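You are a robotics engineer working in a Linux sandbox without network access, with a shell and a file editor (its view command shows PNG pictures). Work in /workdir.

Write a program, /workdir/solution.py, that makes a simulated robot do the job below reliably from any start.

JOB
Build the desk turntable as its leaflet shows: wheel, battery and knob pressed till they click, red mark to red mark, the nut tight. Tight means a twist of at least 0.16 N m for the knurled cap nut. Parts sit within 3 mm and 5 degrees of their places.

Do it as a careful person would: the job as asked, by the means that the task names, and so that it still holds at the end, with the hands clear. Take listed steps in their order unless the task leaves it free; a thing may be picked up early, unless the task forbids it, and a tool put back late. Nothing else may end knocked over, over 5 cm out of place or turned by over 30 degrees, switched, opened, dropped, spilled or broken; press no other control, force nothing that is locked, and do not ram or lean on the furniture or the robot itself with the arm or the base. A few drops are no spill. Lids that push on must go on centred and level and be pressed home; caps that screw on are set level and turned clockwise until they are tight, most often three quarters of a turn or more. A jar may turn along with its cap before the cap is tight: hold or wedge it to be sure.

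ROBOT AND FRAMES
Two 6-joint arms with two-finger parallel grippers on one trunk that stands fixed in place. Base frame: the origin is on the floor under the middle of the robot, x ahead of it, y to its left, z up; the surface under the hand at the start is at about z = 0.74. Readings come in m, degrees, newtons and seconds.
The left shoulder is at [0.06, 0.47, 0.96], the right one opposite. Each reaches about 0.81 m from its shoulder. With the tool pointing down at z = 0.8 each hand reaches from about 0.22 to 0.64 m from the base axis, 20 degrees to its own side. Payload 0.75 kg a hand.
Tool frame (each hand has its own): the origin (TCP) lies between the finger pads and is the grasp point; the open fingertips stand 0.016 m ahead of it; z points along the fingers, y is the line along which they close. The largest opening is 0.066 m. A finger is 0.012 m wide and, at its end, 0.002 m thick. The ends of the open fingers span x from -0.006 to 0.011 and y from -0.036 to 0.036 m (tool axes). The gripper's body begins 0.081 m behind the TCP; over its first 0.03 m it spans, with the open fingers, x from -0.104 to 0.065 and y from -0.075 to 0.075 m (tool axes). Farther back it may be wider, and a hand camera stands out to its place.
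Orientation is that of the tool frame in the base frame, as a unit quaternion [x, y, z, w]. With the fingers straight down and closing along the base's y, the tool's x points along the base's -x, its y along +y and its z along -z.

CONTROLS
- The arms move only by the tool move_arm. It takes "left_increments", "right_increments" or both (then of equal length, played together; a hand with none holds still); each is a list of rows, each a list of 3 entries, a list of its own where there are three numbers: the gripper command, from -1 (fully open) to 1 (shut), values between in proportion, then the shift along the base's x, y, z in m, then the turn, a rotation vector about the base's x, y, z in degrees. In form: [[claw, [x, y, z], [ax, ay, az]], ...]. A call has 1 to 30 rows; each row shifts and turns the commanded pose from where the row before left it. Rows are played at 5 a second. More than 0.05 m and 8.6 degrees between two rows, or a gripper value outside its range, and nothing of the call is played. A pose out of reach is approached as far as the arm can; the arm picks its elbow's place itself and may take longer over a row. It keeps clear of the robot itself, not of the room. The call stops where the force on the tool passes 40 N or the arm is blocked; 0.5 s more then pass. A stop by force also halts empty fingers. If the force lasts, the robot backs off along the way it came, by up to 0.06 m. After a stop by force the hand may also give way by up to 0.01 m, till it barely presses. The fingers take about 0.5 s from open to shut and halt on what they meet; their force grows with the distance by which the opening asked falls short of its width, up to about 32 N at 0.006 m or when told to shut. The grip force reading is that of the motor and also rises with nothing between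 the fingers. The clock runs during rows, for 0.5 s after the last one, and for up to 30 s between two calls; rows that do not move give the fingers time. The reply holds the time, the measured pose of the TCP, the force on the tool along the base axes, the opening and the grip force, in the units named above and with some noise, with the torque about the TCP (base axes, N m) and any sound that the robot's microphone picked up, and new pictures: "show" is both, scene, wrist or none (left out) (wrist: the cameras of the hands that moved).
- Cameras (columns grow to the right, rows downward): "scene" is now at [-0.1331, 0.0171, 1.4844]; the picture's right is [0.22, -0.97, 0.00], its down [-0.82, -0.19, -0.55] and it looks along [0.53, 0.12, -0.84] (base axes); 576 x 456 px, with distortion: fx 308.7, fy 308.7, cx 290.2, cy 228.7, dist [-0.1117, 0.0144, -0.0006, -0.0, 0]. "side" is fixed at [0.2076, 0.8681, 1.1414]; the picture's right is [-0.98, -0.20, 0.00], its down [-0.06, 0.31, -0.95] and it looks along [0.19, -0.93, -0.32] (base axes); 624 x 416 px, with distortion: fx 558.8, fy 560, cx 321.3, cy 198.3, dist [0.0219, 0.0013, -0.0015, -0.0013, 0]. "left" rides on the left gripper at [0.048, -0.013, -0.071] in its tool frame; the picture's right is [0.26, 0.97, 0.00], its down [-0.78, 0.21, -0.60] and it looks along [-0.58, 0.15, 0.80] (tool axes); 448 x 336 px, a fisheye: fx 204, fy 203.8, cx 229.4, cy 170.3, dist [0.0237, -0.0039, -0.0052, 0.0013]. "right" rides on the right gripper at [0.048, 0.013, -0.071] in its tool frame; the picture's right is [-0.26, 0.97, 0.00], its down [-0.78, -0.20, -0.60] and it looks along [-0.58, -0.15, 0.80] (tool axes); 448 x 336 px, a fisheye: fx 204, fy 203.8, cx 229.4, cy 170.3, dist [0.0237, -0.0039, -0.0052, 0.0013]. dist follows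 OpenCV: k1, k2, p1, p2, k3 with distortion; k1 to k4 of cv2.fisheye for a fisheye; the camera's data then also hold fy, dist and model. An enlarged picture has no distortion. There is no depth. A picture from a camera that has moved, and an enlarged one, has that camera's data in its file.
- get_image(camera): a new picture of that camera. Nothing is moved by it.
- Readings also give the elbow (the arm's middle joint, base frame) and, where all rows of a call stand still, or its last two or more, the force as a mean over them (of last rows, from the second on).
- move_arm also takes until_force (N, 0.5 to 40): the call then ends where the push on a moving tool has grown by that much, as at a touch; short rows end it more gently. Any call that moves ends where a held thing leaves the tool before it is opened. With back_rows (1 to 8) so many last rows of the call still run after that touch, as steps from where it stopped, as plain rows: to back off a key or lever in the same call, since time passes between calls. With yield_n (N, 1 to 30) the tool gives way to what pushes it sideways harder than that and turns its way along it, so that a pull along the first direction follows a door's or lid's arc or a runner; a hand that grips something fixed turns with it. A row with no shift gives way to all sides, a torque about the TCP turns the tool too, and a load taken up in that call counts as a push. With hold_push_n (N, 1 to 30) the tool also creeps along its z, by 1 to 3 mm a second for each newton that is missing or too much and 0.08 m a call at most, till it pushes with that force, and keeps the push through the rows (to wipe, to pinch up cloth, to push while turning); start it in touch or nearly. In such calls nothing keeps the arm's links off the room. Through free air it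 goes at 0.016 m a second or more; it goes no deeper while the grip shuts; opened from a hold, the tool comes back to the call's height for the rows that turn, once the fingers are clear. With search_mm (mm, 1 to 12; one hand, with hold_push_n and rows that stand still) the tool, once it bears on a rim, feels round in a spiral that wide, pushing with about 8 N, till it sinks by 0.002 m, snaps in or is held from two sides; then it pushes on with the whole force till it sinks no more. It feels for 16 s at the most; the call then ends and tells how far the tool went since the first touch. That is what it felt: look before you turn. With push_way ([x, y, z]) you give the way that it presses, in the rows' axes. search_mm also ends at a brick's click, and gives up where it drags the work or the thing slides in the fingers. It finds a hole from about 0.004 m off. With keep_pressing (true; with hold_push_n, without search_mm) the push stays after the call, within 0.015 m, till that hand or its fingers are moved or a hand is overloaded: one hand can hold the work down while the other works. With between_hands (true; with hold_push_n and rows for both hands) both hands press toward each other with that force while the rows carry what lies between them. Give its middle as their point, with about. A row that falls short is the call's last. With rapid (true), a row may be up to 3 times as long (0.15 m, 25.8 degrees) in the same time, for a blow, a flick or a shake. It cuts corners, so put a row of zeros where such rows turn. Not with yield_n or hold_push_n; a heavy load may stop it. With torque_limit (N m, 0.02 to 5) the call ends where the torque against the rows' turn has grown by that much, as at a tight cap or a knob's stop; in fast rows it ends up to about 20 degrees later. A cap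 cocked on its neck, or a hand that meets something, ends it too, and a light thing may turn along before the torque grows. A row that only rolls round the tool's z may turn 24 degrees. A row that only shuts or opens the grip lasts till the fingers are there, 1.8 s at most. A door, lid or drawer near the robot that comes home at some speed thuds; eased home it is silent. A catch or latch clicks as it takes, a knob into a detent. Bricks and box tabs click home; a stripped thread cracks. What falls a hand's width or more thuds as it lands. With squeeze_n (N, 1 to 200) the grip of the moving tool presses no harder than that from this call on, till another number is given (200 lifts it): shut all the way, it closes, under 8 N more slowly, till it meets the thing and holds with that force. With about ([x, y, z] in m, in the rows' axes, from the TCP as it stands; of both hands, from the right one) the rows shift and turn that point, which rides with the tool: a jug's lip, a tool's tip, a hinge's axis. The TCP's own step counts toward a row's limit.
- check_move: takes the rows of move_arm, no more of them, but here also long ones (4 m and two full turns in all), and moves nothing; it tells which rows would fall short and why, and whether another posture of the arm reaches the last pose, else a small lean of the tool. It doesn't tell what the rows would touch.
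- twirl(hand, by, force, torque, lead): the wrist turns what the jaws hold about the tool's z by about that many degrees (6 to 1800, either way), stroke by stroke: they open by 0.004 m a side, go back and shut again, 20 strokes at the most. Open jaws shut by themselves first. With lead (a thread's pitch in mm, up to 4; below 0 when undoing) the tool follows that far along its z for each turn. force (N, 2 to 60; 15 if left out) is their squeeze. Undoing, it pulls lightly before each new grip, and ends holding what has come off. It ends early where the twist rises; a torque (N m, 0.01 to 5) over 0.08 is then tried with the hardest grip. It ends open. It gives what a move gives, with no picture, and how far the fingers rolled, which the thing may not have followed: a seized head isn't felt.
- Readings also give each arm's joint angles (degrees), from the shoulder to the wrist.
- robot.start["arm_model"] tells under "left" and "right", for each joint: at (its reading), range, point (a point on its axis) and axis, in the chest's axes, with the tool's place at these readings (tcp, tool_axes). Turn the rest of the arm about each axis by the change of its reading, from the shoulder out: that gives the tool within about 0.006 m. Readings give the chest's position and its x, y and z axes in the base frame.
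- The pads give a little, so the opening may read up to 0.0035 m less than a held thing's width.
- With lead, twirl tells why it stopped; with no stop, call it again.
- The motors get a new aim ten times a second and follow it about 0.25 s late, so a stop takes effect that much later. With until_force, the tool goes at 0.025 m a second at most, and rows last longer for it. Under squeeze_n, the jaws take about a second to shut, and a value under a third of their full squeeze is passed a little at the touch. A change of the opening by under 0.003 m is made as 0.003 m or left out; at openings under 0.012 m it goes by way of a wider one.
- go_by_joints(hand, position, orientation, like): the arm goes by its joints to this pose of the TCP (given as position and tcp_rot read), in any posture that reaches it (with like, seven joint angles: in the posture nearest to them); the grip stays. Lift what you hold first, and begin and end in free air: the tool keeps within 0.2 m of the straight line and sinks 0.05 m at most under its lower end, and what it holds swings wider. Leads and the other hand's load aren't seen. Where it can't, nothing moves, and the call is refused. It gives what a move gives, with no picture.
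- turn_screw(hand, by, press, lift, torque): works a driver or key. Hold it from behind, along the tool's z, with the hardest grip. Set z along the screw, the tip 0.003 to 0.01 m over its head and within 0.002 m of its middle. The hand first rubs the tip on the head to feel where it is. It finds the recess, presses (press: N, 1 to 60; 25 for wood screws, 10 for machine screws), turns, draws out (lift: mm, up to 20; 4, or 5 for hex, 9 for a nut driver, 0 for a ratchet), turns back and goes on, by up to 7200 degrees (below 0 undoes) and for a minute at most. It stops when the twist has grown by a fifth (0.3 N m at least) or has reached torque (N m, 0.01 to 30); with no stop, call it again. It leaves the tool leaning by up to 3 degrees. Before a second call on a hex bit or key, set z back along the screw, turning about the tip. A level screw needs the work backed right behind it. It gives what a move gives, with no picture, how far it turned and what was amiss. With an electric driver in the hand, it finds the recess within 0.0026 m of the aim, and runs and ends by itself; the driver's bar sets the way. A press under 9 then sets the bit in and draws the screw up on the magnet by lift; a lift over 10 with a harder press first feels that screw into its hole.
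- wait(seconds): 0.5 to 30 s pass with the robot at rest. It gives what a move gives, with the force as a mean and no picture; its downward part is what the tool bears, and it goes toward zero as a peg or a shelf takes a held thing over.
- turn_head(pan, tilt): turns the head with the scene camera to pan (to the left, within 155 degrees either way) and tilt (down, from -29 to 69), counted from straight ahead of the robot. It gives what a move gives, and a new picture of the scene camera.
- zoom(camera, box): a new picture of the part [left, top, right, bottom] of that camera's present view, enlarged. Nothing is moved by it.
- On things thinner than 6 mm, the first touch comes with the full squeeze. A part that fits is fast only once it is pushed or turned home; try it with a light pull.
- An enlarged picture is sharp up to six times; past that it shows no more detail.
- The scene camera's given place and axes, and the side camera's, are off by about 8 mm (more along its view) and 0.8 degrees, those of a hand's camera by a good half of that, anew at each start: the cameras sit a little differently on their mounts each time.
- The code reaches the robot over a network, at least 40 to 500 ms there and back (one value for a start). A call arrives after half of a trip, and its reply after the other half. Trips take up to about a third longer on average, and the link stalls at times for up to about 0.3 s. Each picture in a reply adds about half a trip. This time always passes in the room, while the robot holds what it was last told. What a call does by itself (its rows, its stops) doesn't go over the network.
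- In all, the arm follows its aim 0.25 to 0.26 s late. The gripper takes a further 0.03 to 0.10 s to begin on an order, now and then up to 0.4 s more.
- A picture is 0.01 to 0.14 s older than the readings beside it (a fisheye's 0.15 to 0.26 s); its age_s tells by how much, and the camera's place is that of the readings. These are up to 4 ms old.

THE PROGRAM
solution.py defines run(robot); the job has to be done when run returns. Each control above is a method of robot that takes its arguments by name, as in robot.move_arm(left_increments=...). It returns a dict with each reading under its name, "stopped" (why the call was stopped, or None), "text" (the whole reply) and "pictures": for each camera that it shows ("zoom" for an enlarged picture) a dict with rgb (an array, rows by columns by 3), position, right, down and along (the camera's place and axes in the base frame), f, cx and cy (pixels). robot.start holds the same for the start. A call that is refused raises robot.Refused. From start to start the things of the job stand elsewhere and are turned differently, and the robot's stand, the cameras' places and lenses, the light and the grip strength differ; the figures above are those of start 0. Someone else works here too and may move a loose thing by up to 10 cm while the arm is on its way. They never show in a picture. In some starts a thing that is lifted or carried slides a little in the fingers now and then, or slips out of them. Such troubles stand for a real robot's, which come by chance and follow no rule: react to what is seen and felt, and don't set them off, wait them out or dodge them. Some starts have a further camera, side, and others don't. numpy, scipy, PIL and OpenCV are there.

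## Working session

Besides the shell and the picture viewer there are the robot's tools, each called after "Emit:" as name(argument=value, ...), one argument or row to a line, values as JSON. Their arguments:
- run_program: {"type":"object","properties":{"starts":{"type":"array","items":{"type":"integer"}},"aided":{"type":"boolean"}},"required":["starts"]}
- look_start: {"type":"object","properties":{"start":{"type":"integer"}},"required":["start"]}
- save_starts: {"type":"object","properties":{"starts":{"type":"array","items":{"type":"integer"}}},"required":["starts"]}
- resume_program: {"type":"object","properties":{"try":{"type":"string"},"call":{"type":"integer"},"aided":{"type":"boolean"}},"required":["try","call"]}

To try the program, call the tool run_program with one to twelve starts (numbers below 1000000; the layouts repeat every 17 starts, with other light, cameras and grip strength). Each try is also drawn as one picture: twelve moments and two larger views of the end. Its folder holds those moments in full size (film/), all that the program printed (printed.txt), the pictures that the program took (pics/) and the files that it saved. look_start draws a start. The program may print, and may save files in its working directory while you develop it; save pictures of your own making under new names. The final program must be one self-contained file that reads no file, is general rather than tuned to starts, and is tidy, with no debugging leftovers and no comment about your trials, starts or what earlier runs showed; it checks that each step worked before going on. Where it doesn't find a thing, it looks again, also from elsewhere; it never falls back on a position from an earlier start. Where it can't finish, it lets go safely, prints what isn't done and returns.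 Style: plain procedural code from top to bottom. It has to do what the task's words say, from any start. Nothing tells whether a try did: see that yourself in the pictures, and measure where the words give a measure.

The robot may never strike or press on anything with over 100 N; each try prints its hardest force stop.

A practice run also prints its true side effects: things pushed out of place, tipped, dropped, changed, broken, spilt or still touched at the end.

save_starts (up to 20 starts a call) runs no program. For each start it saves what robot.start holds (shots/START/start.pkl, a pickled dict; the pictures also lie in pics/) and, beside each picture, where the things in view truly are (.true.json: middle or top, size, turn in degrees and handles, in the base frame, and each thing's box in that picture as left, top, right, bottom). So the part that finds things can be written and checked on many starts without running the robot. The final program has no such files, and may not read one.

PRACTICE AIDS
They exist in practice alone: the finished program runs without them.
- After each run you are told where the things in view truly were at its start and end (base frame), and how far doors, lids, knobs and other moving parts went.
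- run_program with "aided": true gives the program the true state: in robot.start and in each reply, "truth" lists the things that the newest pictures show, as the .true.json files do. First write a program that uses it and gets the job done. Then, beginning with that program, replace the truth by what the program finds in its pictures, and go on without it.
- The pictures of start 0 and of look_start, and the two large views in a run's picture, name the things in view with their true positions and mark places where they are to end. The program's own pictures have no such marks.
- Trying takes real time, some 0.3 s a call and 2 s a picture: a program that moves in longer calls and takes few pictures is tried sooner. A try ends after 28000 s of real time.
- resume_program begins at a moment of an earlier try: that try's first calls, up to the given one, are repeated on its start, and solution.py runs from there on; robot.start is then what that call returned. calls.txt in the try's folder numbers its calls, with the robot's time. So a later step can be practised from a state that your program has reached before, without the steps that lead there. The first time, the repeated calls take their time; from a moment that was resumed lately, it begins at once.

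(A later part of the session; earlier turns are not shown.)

```bash
cd /workdir; ls; ls runs | tail -30; wc -l src/* dev/main.py
```

```text
build.sh
dev
ed.py
guard.pkl
guardh.pkl
lg
mo
montage.py
pics
rp.py
runs
shots
solution.py
src
st.py
start0
t1.py
t10.py
t11.py
t12.py
t13.py
t14.py
t15.py
t16.py
t17.py
t18.py
t19.py
t2.py
t20.py
t21.py
t22.py
t23.py
t24.py
t3.py
t4.py
t5.py
t6.py
t7.py
t8.py
t9.py
v
019_start38
019_start40
019_start43
019_start46
019_start47
019_start48
019_start49
020_start35
021_start35
022_start35
023_start36
023_start39
023_start40
023_start41
023_start42
023_start44
023_start45
023_start48
023_start49
023_start50
024_start51
024_start52
024_start54
024_start55
024_start57
024_start60
024_start61
024_start63
024_start64
024_start67
   179 src/1_geometry.py
   118 src/2_things.py
   196 src/3_arms.py
   165 src/4_seeing.py
   315 src/5_finding.py
   222 src/6_planning.py
    72 src/7_calibrate.py
   462 src/8_handling.py
   100 src/9_run.py
  1829 dev/main.py
  3658 total
```

```bash
cd /workdir; cat dev/main.py | sed -n 1,620p
```

```text
"""Builds the desk turntable.

Every part is found by fitting its outline to the pictures. The base is pulled into easy reach,
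and the parts are fitted in the leaflet's order, each one checked before the next.
Lengths are in mm, angles in degrees, forces in N; a pose is a 4 x 4 matrix.
"""
import cv2
import numpy as np
from numpy.linalg import inv, norm
from scipy.optimize import least_squares
from scipy.spatial import ConvexHull
from scipy.spatial.transform import Rotation

TABLE = 740.0
SIDE = {'left': 1, 'right': -1}
OTHER = {'left': 'right', 'right': 'left'}
UP = np.array([0.0, 0.0, 1.0])

ARMS = {}    # for each hand: its readings, its command, its calibration and what it holds
THINGS = {}  # the pose of each thing that lies on the table
WORLD = {}   # the work area, the head camera's data, and the part that went into each finished step


# ---------------------------------------------------------------- geometry

def unit(v):
    return v / (norm(v, axis=-1, keepdims=True) + 1e-12)


def shift(p):
    T = np.eye(4)
    T[:3, 3] = p
    return T


def turn(axis, angle):
    """A turn about axis 0, 1 or 2."""
    T = np.eye(4)
    i, j = (axis + 1) % 3, (axis + 2) % 3
    T[i, i] = T[j, j] = np.cos(np.radians(angle))
    T[j, i] = np.sin(np.radians(angle))
    T[i, j] = -T[j, i]
    return T


def pose(R, p):
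    T = shift(p)
    T[:3, :3] = R
    return T


def apply(T, points):
    return np.asarray(points, float) @ T[:3, :3].T + T[:3, 3]


def raised(T, height):
    return shift(UP * height) @ T


def twisted(T, step, about):
    """T shifted by step[:3] and turned by step[3:] about a point."""
    R = Rotation.from_rotvec(step[3:], degrees=True).as_matrix()
    return pose(R, about + step[:3] - R @ about) @ T


def offset(T, start, about=None):
    """The step by which twisted() takes start to T."""
    about = start[:3, 3] if about is None else about
    D = T @ inv(start)
    return np.r_[apply(D, about) - about, Rotation.from_matrix(D[:3, :3]).as_rotvec(degrees=True)]


def angle_between(a, b):
    return np.degrees(np.arccos(np.clip(unit(a) @ unit(b), -1, 1)))


def heading(v):
    return np.degrees(np.arctan2(v[1], v[0]))


def on_table(x, y, yaw=0):
    return shift([x, y, TABLE]) @ turn(2, yaw)


# ---------------------------------------------------------------- shapes
# A shape has edges (two ends and the normals of the two faces) and convex solids.

def circle(r, z, x=0, y=0, n=32):
    a = np.arange(n) * 2 * np.pi / n
    r = r / np.cos(np.pi / n) ** 0.67
    return np.c_[x + r * np.cos(a), y + r * np.sin(a), np.full(n, z)]


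def rectangle(width, length, z, x=0, y=0, r=0, n=6):
    corners = [(1, 1), (-1, 1), (-1, -1), (1, -1)]
    return np.array([[x + sx * (width / 2 - r) + r * np.cos(a), y + sy * (length / 2 - r) + r * np.sin(a), z]
                     for k, (sx, sy) in enumerate(corners)
                     for a in (k + np.linspace(0, 1, n if r else 1)) * np.pi / 2])


def solid(points):
    """The convex hull of the points, without edges."""
    points = np.array(points, float)
    planes = np.unique(ConvexHull(points).equations.round(4), axis=0)
    middle = (points.min(0) + points.max(0)) / 2
    body = planes[:, :3], -planes[:, 3], middle, norm(points - middle, axis=1).max()
    return {'edges': np.zeros((0, 4, 3)), 'solids': [body]}


def loft(*rings):
    """The convex body through rings of equally many points."""
    v = np.array(rings, float)
    w = np.roll(v, -1, 1)
    side = unit(np.cross(w[1:] - v[:-1], v[1:] - w[:-1]))
    cap = np.tile(UP, (1, v.shape[1], 1))
    face = np.concatenate([-cap, side, cap])
    edges = np.concatenate([np.stack([v, w, face[:-1], face[1:]], 2).reshape(-1, 4, 3),
                            np.stack([v[:-1], v[1:], side, np.roll(side, 1, 1)], 2).reshape(-1, 4, 3)])
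    return {'edges': edges, 'solids': solid(v.reshape(-1, 3))['solids']}


def lathe(*profile, x=0, y=0, n=32):
    return loft(*[circle(r, z, x, y, n) for r, z in profile])


def block(width, length, bottom, top, x=0, y=0, r=0):
    return loft(rectangle(width, length, bottom, x, y, r), rectangle(width, length, top, x, y, r))


def mark(ring, normal=UP, closed=True):
    """A line drawn on a face."""
    v = np.array(ring, float)
    n = np.tile(unit(np.array(normal, float)), (len(v), 1))
    edges = np.stack([v, np.roll(v, -1, 0), n, 0 * n], 1)
    return {'edges': edges if closed else edges[:-1], 'solids': []}


def moved(shape, T):
    R = T[:3, :3]
    edges = shape['edges'] @ R.T
    edges[:, :2] += T[:3, 3]
    return {'edges': edges,
            'solids': [(n @ R.T, d + n @ R.T @ T[:3, 3], apply(T, c), r) for n, d, c, r in shape['solids']]}


def join(*shapes):
    return {'edges': np.concatenate([np.zeros((0, 4, 3))] + [s['edges'] for s in shapes]),
            'solids': [body for s in shapes for body in s['solids']]}


def inside(points, solids, grow):
    """Which of the points lie in one of the solids, grown by a margin."""
    result = np.zeros(len(points), bool)
    for normals, distances, _, _ in solids:
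        result |= (points @ normals.T < distances + grow).all(1)
    return result


def hidden(points, eye, solids, grow):
    """Which of the points have one of the solids, grown by a margin, between them and the eye."""
    result = np.zeros(len(points), bool)
    if not solids or not len(points):
        return result
    ray = eye - points
    way = unit(ray)
    to_solid = np.array([body[2] for body in solids])[:, None] - points
    along = np.maximum((to_solid * way).sum(2), 0)
    reach = np.array([body[3] for body in solids])[:, None] + 1.5 * max(grow, 0)
    near = (to_solid ** 2).sum(2) - along ** 2 < reach ** 2
    for i in np.nonzero(near.any(1))[0]:
        normals, distances = solids[i][:2]
        k = np.nonzero(near[i] & ~result)[0]
        rate = ray[k] @ normals.T
        t = (distances + grow - points[k] @ normals.T) / np.where(np.abs(rate) < 1e-9, 1e-9, rate)
        enters = np.where(rate <= -1e-9, t, 0).max(1, initial=0)
        result[k] = enters < np.where(rate > -1e-9, t, 1).min(1, initial=1)
    return result


# ---------------------------------------------------------------- the kit
# Each part's own frame has z up as it is fitted and its origin under its middle;
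# a roller's has z along the axle and its origin in the middle.

SPINDLE = np.array([-45.0, 0.0, 0.0])
FORKS = [shift(SPINDLE) @ turn(2, a) @ shift([50, 0, 0]) for a in (180, 60, -60)]


def fork_shape(floor):
    pieces = []
    for x in (-9.3, 9.3):
        pieces.append(block(5, 15.7, floor, floor + 11.7, x))
        pieces += [loft(rectangle(5, 5.5, floor + 11.7, x, side * 5.1), rectangle(5, 2.9, floor + 21, x, side * 6.6))
                   for side in (-1, 1)]
    return join(*pieces)


def pin_shape(x, y, top):
    return lathe((2.9, 14), (2.9, top - 0.8), (2.1, top), x=x, y=y, n=16)


SHAPES = {
    'base': join(
        block(250, 150, 0, 14, r=12.2),
        lathe((5, 14), (5, 70.3), (4.3, 71), x=-45, n=20), lathe((4, 71), (4, 79.8), (2.8, 81), x=-45, n=20),
        mark(rectangle(28.6, 28.6, 14.01, 40.3)), mark(rectangle(22.6, 50.5, 14.01, 100, 25)),
        mark(rectangle(22, 6.3, 14.1, 100, 56.6)),
        pin_shape(50, 33, 28), pin_shape(50, -33, 28), pin_shape(100, -48, 26),
        *[moved(fork_shape(14), T) for T in FORKS]),
    'holder': join(
        block(60, 180, 0, 12, r=6),
        *[moved(fork_shape(11), shift([0, y, 0]) @ turn(2, 90)) for y in (-60, 0, 60)]),
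    'roller': join(
        lathe((10.5, -6), (12, -4.5), (12, 4.5), (10.5, 6)), lathe((3, -12.7), (3, 12.7), n=16)),
    'motor': join(
        loft(rectangle(26, 26, 0, r=2), rectangle(28, 28, 1, r=3), rectangle(28, 28, 6.5, r=3)),
        block(27.9, 27.9, 6.5, 23.5, r=3),
        loft(rectangle(28, 28, 23.5, r=3), rectangle(28, 28, 29.4, r=3), rectangle(26.8, 26.8, 30, r=2.4)),
        lathe((2.45, 30), (2.45, 39.4), (1.85, 40), n=16)),
    'bearing': join(
        lathe((13, 0), (13, 26.5), (12.5, 27)), mark(circle(6.2, 27.01)), mark(circle(6.2, -0.01), -UP)),
    'wheel': join(
        lathe((13.5, 0), (15, 1.5), (15, 12.5), (13.5, 14)), mark(circle(9, 14.01))),
    'platter': join(
        lathe((70, 0), (70, 8), n=48), lathe((18, 8), (18, 30)), mark(circle(5.4, 30.01))),
    'nut': lathe((14, 0), (14, 14.5), (12.5, 16)),
    'guard': join(
        block(36, 82, 41.5, 44, r=8), block(12, 40, 44, 56, r=3.2), block(3, 64, 0, 41.5, x=16.3),
        lathe((8, 0), (8, 41.5), y=33, n=20), lathe((8, 0), (8, 41.5), y=-33, n=20)),
    'knob': lathe((11, 0), (11, 18.5), (9.5, 20)),
    'battery': join(
        loft(rectangle(20, 48, 0, r=0.3, n=2), rectangle(22, 50, 1, r=1, n=2),
             rectangle(22, 50, 29, r=1, n=2), rectangle(20, 48, 30, r=0.3, n=2)),
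        mark(rectangle(19, 8.2, 30.05, y=19))),
}

MIDDLES = {kind: (shape['edges'][:, 0].min(0) + shape['edges'][:, 0].max(0)) / 2 for kind, shape in SHAPES.items()}
SIZES = {kind: norm(shape['edges'][:, 0] - MIDDLES[kind], axis=1).max() for kind, shape in SHAPES.items()}

NAMES = ['base', 'platter', 'holder', 'guard', 'battery', 'wheel', 'knob', 'bearing', 'motor',
         'roller 1', 'roller 2', 'roller 3', 'nut']

# Colour against the mat (logarithms of red / green, blue / green and brightness), and its spread.
TONES = {
    'base': ((0.09, -0.02, -0.3), (0.04, 0.04, 0.25)),
    'holder': ((0.09, -0.02, -0.3), (0.04, 0.04, 0.25)),
    'platter': ((0.12, -0.04, -1.25), (0.15, 0.15, 0.45)),
    'guard': ((0.3, -1.35, -0.45), (0.15, 0.45, 0.45)),
    'battery': ((-0.55, 0.5, -0.5), (0.35, 0.2, 0.5)),
    'wheel': ((1.0, -0.6, -0.6), (0.4, 0.45, 0.5)),
    'knob': ((-0.6, -0.53, -0.55), (0.25, 0.15, 0.5)),
    'bearing': ((0.25, -1.4, -0.75), (0.12, 0.5, 0.45)),
    'motor': ((0.05, 0.0, -1.4), (0.2, 0.2, 0.5)),
    'roller': ((0.13, -0.14, 0.15), (0.05, 0.05, 0.25)),
    'nut': ((0.095, -0.05, -0.02), (0.035, 0.04, 0.3)),
}

# The ways a thing may lie, the usual ones first, and the turn after which it looks the same again (0: round).
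UPRIGHT, ON_SIDE, UPSIDE_DOWN = np.eye(4), turn(1, 90), turn(1, 180)
RESTS = {
    'base': [(UPRIGHT, 360)],
    'holder': [(UPRIGHT, 180)],
    'platter': [(UPRIGHT, 0)],
    'guard': [(UPRIGHT, 360)],
    'battery': [(ON_SIDE, 180), (UPRIGHT, 180), (turn(0, 90), 180)],
    'wheel': [(UPRIGHT, 0), (UPSIDE_DOWN, 0), (ON_SIDE, 360)],
    'knob': [(UPRIGHT, 0), (UPSIDE_DOWN, 0), (ON_SIDE, 360)],
    'bearing': [(UPRIGHT, 0), (ON_SIDE, 180)],
    'motor': [(UPRIGHT, 90), (ON_SIDE, 360)],
    'roller': [(ON_SIDE, 180), (turn(1, 43), 360), (UPRIGHT, 0)],
    'nut': [(UPRIGHT, 0), (UPSIDE_DOWN, 0), (ON_SIDE, 360)],
}

# The leaflet's steps: the part and its seat in the base's frame.
STEPS = [('roller', T @ shift([0, 0, 29.5]) @ turn(1, 90)) for T in FORKS] + [
    ('motor', shift([40.3, 0, 7.5])),
    ('bearing', shift(SPINDLE + 14.3 * UP)),
    ('wheel', shift([40.3, 0, 38.5])),
    ('platter', shift(SPINDLE + 41.3 * UP)),
    ('nut', shift(SPINDLE + 71.5 * UP)),
    ('guard', shift([50, 0, 14])),
    ('knob', shift([100, -48, 14])),
    ('battery', shift([100, 25, 8])),
]

# One finger in the tool's frame, the hand being shut: its outline in the hand's camera, and its body.
FINGER = join(
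    mark([[-16.66, 3.91, -25], [-2.5, 0.07, 16], [7.76, 0.15, 17.4], [14.3, 16.3, -16.5]], (0.6, 0, -0.8), closed=False),
    solid([[-2.5, 0, 16], [7.8, 0, 17.4], [7.8, 1, 17.4], [-2.5, 1, 16],
           [-20, 5, -35], [22, 5, -35], [-14, 25, -35], [18, 25, -35]]),
    solid([[-20, 5, -33], [21, 5, -29], [-14, 25, -33], [19, 24, -27], [26, 5, -36], [26, 24, -35], [28, 5, -45],
           [28, 26, -45], [-24, 6, -45], [-24, 26, -45], [22, 7, -81], [22, 26, -81], [-20, 7, -81], [-20, 26, -81]]))


def fingers_shape(opening):
    return join(*[moved(FINGER, pose(np.diag([1, side, 1]), [0, side * opening / 2, 0])) for side in (1, -1)])


# ---------------------------------------------------------------- arms
# Joints: waist, shoulder, elbow, forearm roll, wrist pitch, tool roll.

UPPER_ARM, ELBOW_BEND = np.hypot(60, 300), heading([300, 60])
FOREARM, HAND = 300.0, 199.7
WIDEST = 66.0
CRUISE = 165.0                                       # the height over the table at which the hands travel
STIFFNESS = np.array([43, 265, 227, 78, 37, 10.4])   # N m / rad
PARKED = np.array([-5.0, -20, 115, 0, 85, 0])
FLANGE = shift([0.6, 0, 0])                          # the fingers' frame in that of the readings


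def shoulder(hand):
    return np.array([60.0, 470.0 * SIDE[hand], 960.0])


def chain(hand, q):
    """The tool's pose, and the place and the axis of each joint."""
    s = -SIDE[hand]
    waist = shift(shoulder(hand)) @ turn(2, s * q[0])
    elbow = waist @ turn(1, q[1]) @ shift([60, 0, 300]) @ turn(1, q[2] - 90)
    wrist = elbow @ shift([FOREARM, 0, 0]) @ turn(0, s * q[3])
    tool = wrist @ turn(1, q[4]) @ turn(0, s * q[5]) @ shift([HAND, 0, 0]) @ turn(1, 90)
    places = np.array([T[:3, 3] for T in (waist, waist, elbow, wrist, wrist, wrist)])
    axes = np.array([s * UP, waist[:3, 1], waist[:3, 1], s * wrist[:3, 0], wrist[:3, 1], s * tool[:3, 2]])
    return tool, places, axes


def forward(hand, q):
    return chain(hand, q)[0]


def inverse(hand, T, longest=UPPER_ARM + FOREARM - 0.01):
    """The joint angles that give a tool pose, or a stack of poses; out of reach, those of the stretched arm."""
    s = -SIDE[hand]
    x, y, z = (T[..., :3, 3] - HAND * T[..., :3, 2] - shoulder(hand)).T
    span = np.clip(np.sqrt(x * x + y * y + z * z), 50, longest)
    lean = np.arccos((UPPER_ARM ** 2 + span ** 2 - FOREARM ** 2) / (2 * UPPER_ARM * span))
    bend = np.arccos((span ** 2 - UPPER_ARM ** 2 - FOREARM ** 2) / (2 * UPPER_ARM * FOREARM))
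    waist, upper = np.arctan2(y, x), np.arctan2(np.hypot(x, y), z) - lean
    forearm = Rotation.from_euler('ZY', np.stack([waist, upper + bend - np.pi / 2], -1))
    W = (forearm.inv().as_matrix() @ T[..., :3, :3]).T
    q = [s * waist, upper, bend, s * np.arctan2(W[2, 1], -W[2, 2]), np.arccos(np.clip(W[2, 0], -1, 1)),
         s * np.arctan2(W[1, 0], -W[0, 0])]
    return np.degrees(q).T + [0, -ELBOW_BEND, ELBOW_BEND, 0, 0, 0]


def joints_for(hand, T):
    """The joint readings at which the fingers truly have the pose T."""
    return inverse(hand, T @ inv(FLANGE), 600) - ARMS[hand]['zero']


def reading_error(hand):
    """What takes the pose that is read to the true one, in the arm's present posture."""
    arm = ARMS[hand]
    return forward(hand, arm['joints'] + arm['zero']) @ inv(forward(hand, arm['joints']))


def tool_pose(hand):
    return reading_error(hand) @ ARMS[hand]['read'] @ FLANGE


def height_over(hand, target):
    return tool_pose(hand)[2, 3] - target[2, 3]


def note(reply):
    """Takes over the readings of a reply, and counts the clicks heard."""
    WORLD['clicks'] += any(sound in str(reply.get('heard')) for sound in ('snap', 'click'))
    for hand, arm in ARMS.items():
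        R = Rotation.from_quat(reply[hand + '_tcp_rot']).as_matrix()
        arm['read'] = pose(R, 1000 * np.array(reply[hand + '_position']))
        arm['joints'] = inverse(hand, arm['read'])
        arm['opening'] = 1000 * reply[hand + '_gripper_width']
    return reply


def command_for(hand, q, way, push=(0, 0, 0)):
    """The pose to ask for so that the joints, moving the given way, come to rest at q and push with a force."""
    tool, places, axes = chain(hand, q)
    reach = norm((places[3] - places[0])[:2]) / 1000
    sag = np.array([0.1, 0.05 - 2.95 * reach, -0.12, 0, -0.2, 0.14])
    friction = np.array([0.11, 0.38 + 1.5 * reach, 0.43, 0.15, 0.25, 0.15])
    torque = np.cross(axes, tool[:3, 3] - places) @ push / 1000
    return forward(hand, q + sag + friction * way + np.degrees(torque / STIFFNESS) + ARMS[hand]['trim'])


def halted(hand):
    """After a stop the robot holds the hand where it is, by a command that lies above it by about the arm's sag."""
    arm = ARMS[hand]
    sag = offset(command_for(hand, arm['joints'], 0), arm['read'])
    arm['command'] = twisted(arm['read'], sag * 12 / max(norm(sag[:3]), 12), arm['read'][:3, 3])


def play(robot, hand, commands, still=2):
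    """Sends the hand through the commanded poses. Tells whether it was not stopped on the way."""
    arm = ARMS[hand]
    rows = []
    for command in commands:
        step = offset(command, arm['command'])
        count = int(max(norm(step[:3]) / 48, norm(step[3:]) / 8.4)) + 1
        rows += [[arm['claw'], (step[:3] / count / 1000).tolist(), (step[3:] / count).tolist()]] * count
        arm['command'] = command
    rows += [[arm['claw'], [0, 0, 0], [0, 0, 0]]] * still
    for first in range(0, len(rows), 30):
        if note(robot.move_arm(**{hand + '_increments': rows[first:first + 30]}))['stopped']:
            halted(hand)
            return False
    return True


def line(hand, start, end, pace):
    """The joint readings along a straight line, pace mm apart."""
    step = offset(end, start)
    count = int(max(norm(step[:3]) / pace, norm(step[3:]) / 6)) + 1
    return [joints_for(hand, twisted(start, step * k / count, start[:3, 3])) for k in range(1, count + 1)]


def follow(robot, hand, path, push=(0, 0, 0), still=2):
    """Moves the joints along a path, first taking up their friction."""
    path = np.array([ARMS[hand]['joints'], *path])
    ahead = np.arange(len(path))
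    ways = np.clip((path[np.minimum(ahead + 2, len(path) - 1)] - path[np.maximum(ahead - 2, 0)]) / 0.15, -1, 1)
    return play(robot, hand, [command_for(hand, q, way, push) for q, way in zip(path, ways)], still)


def glide(robot, hand, target, pace=12, push=(0, 0, 0), still=2):
    return follow(robot, hand, line(hand, tool_pose(hand), target, pace), push, still)


def settle(robot, hand, target, within=0.7, tries=4):
    """Brings the fingers to the target through free air, learning what the arm lacks of its command.
    Tells whether the way was free."""
    arm = ARMS[hand]
    for _ in range(tries):
        error = offset(tool_pose(hand), target)
        if norm(error[:2]) < within and abs(error[2]) < 1.5 * within and norm(error[3:]) < 1.5:
            break
        unhindered = glide(robot, hand, target)
        arm['trim'] = np.clip(arm['trim'] + 0.5 * (joints_for(hand, target) - arm['joints']), -2, 2)
        if not unhindered or height_over(hand, target) > 12:
            return False
    return True


def aloft(T):
    return raised(T, max(TABLE + CRUISE - T[2, 3], 0))


def travel(robot, hand, target):
    """Goes straight up, over everything on the table, and straight down to the target."""
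    here = tool_pose(hand)
    start, end = joints_for(hand, aloft(here)), joints_for(hand, aloft(target))
    count = int(np.max(np.abs(end - start) / [4, 5, 6, 7, 7, 7])) + 2
    over = [joints_for(hand, aloft(forward(hand, q + ARMS[hand]['zero']) @ FLANGE)) for q in np.linspace(start, end, count)]
    return follow(robot, hand, line(hand, here, aloft(here), 30) + over + line(hand, aloft(target), target, 25), still=3)


def claw_for(opening):
    return 1 - 2 * min(opening, WIDEST) / WIDEST


def set_jaws(robot, hand, opening, rows=3):
    ARMS[hand]['claw'] = claw_for(opening)
    return play(robot, hand, [], rows)


def roll(robot, hand, angle, pace, **limits):
    """Rolls the tool clockwise about its own axis, and rests. Returns the reply."""
    arm = ARMS[hand]
    count = int(abs(angle) / pace) + 1
    rows = [[arm['claw'], [0, 0, 0], (arm['command'][:3, 2] * angle / count).tolist()]] * count
    rows += [[arm['claw'], [0, 0, 0], [0, 0, 0]]] * 2
    reply = note(robot.move_arm(**{hand + '_increments': rows}, **limits))
    arm['command'] = arm['command'] @ turn(2, angle)
    if reply['stopped']:
        halted(hand)
    return reply


def jump(robot, hand, q):
    """Goes by the joints, high in free air; afterwards the command is known exactly."""
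    T = forward(hand, q)
    try:
        note(robot.go_by_joints(hand=hand, position=(T[:3, 3] / 1000).tolist(), like=np.insert(q, 2, 0).tolist(),
                                orientation=Rotation.from_matrix(T[:3, :3]).as_quat().tolist()))
        ARMS[hand].update(command=T, trim=np.zeros(6))
    except robot.Refused:
        travel(robot, hand, T)


def park(robot, hand):
    """Takes the hand out of the head camera's way."""
    if np.abs(ARMS[hand]['joints'] - PARKED).max() > 5 and glide(robot, hand, aloft(tool_pose(hand)), pace=25, still=0):
        jump(robot, hand, PARKED)


# ---------------------------------------------------------------- pictures

RIM = 60   # pixels round the edge maps


def camera_pose(picture):
    u, _, v = np.linalg.svd(np.c_[picture['right'], picture['down'], picture['along']])
    return pose(u @ v, 1000 * np.array(picture['position']))


def zoom(robot, camera, box):
    """An enlarged picture, with the camera's corrected pose and what of the robot hides things in it."""
    picture = robot.zoom(camera=camera, box=[int(edge) for edge in box])['pictures']['zoom']
    view = {'image': cv2.GaussianBlur(picture['rgb'].astype('f4'), (0, 0), 0.8), 'f': picture['f'],
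            'centre': np.array([picture['cx'], picture['cy']]) - 0.5, 'given': camera_pose(picture),
            'source': camera, 'blinds': []}
    if camera == 'scene':
        view['camera'] = view['given'] @ WORLD['head fix']
    else:
        arm = ARMS[camera]
        view['camera'] = reading_error(camera) @ view['given'] @ arm['eye fix']
        view['tool'] = view['camera'] @ inv(arm['eye'])
        view['blinds'] = moved(fingers_shape(arm['opening']), view['tool'])['solids']
    return view


def look(robot, camera, point, radius):
    """An enlarged picture of what lies within radius of the point."""
    if camera == 'scene':
        lens, place = WORLD['lens'], camera_pose(WORLD['lens']) @ WORLD['head fix']
    else:
        lens, place = ARMS[camera]['lens'], tool_pose(camera) @ ARMS[camera]['eye']
    p = apply(inv(place), point)
    rim = np.clip((p[:2] + radius * np.array([[-1, 0], [0, -1], [1, 0], [0, 1]])) / max(p[2], 20), -1.3, 1.3)
    r = norm(rim, axis=1, keepdims=True) + 1e-9
    rim *= np.arctan(r) / r if lens['model'] == 'fisheye' else 1 + lens['dist'][0] * r ** 2 + lens['dist'][1] * r ** 4
    edges = (rim * lens['f'] + [lens['cx'], lens['cy']])[[0, 1, 2, 3], [0, 1, 0, 1]]
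    height, width = lens['rgb'].shape[:2]
    return zoom(robot, camera, np.clip(edges, [0, 0, 40, 40], [width - 40, height - 40, width, height]))


def project(view, points):
    p = (points - view['camera'][:3, 3]) @ view['camera'][:3, :3]
    return view['f'] * p[..., :2] / np.maximum(p[..., 2:], 1e-3) + view['centre']


def in_picture(view, pixels, margin=3):
    height, width = view['image'].shape[:2]
    return ((pixels > margin) & (pixels < [width - 1 - margin, height - 1 - margin])).all(-1)


def sample(view, pixels):
    pixels = pixels.astype('f4')
    return cv2.remap(view['image'], pixels[..., 0], pixels[..., 1], cv2.INTER_LINEAR, borderMode=cv2.BORDER_REPLICATE)


def outline(shape, X, view, blinds=(), spacing=4):
    """Points along the edges that show of the shape at pose X: in its own frame, as pixels, and their normals."""
    eye = apply(inv(X), view['camera'][:3, 3])
    a, b, n1, n2 = shape['edges'].transpose(1, 0, 2)
    sight = eye - (a + b) / 2
    way = unit(sight)
    face1, face2 = (n1 * way).sum(1), (n2 * way).sum(1)
    crease = (face1 > 0) & ((n1 * n2).sum(1) < 0.9)
    shows = np.where(n2.any(1), ((face1 > 0) != (face2 > 0)) | crease, face1 > 0.12)
    length = shows * norm(np.cross(b - a, way), axis=1) * view['f'] / norm(sight, axis=1) / spacing
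    ends = np.cumsum(length)
    at = np.arange(0.5, ends[-1])
    k = np.searchsorted(ends, at)
    own = b[k] - ((ends[k] - at) / length[k])[:, None] * (b[k] - a[k])
    points = apply(X, own)
    pixels = project(view, points)
    seen = in_picture(view, pixels)
    seen[seen] = ~hidden(own[seen], eye, shape['solids'], -0.12)
    seen[seen] = ~hidden(points[seen], view['camera'][:3, 3], view['blinds'] + list(blinds), 0.5)
    along = unit(project(view, points + 0.1 * unit(b[k] - a[k]) @ X[:3, :3].T) - pixels)[seen]
    return own[seen], pixels[seen], np.c_[-along[:, 1], along[:, 0]]


def edges_across(view, pixels, normals, reach):
    """The four strongest edges along each normal: how far off they are, and how strong."""
    steps = np.arange(-reach - 2, reach + 3)
    line = pixels[:, None] + steps[:, None] * normals[:, None]
    along = np.c_[normals[:, 1], -normals[:, 0]][:, None]
    profile = sum(sample(view, line + t * along) for t in (-3, -1.5, 0, 1.5, 3)) / 5
    slope = norm(profile[:, 2:] - profile[:, :-2], axis=2) / 3.5
    before, here, after = slope[:, :-2], slope[:, 1:-1], slope[:, 2:]
    strength = np.where((here > before) & (here >= after) & (here > 1.6), here, 0)
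    place = steps[2:-2] + 0.5 * (before - after) / np.minimum(before - 2 * here + after, -1e-6)
    best = np.argsort(-strength, 1)[:, :4]
    strength = np.take_along_axis(strength, best, 1)
    return np.where(strength > 0.12 * strength[:, :1], np.take_along_axis(place, best, 1), 1e3), strength


def fit(shape, X, views, freedom, blinds=(), reaches=(8, 4, 3), expected=None, spacing=4):
    """Moves the shape from pose X onto the edges in the views. It keeps near the expected pose, by freedom
    (mm and degrees on each axis). Returns the pose and the share of its outline that lies on edges."""
    expected = X if expected is None else expected
    middle = shape['edges'][:, 0].mean(0)
    stiffness = np.diag(1 / np.array(freedom, float) ** 2)
    for reach in reaches:
        found = [(view, *outline(view.get('shape', shape), X, view, blinds, spacing)) for view in views]
        found = [(view, own, pixels, normals, *edges_across(view, pixels, normals, reach))
                 for view, own, pixels, normals in found if len(own) > 5]
        if not found:
            return X, 0.0
        for scale in np.geomspace(reach / 2, max(0.6, reach / 6), 5):
            about = apply(X, middle)
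            A, b, misses = stiffness.copy(), -stiffness @ offset(X, expected, apply(expected, middle)), []
            for view, own, pixels, normals, place, strength in found:
                points, camera = apply(X, own), view['camera']
                miss = place - ((project(view, points) - pixels) * normals).sum(1)[:, None]
                weight = np.minimum(strength / 6, 1) / (1 + (miss / scale) ** 2) ** 2
                best = np.arange(len(own)), weight.argmax(1)
                p = (points - camera[:3, 3]) @ camera[:3, :3]
                slope = np.c_[normals, -(normals * p[:, :2]).sum(1) / p[:, 2]] * view['f'] / p[:, 2:] @ camera[:3, :3].T
                J = np.c_[slope, np.radians(np.cross(points - about, slope))]
                A += J.T @ (J * weight[best][:, None])
                b += J.T @ (weight[best] * miss[best])
                misses.append(miss[best])
            X = twisted(X, np.linalg.solve(A, b), about)
    return X, float(np.exp(-np.concatenate(misses) ** 2 / 2).mean())


def best_of(trials):
    """Of poses that come each with a score, the one with the highest."""
```

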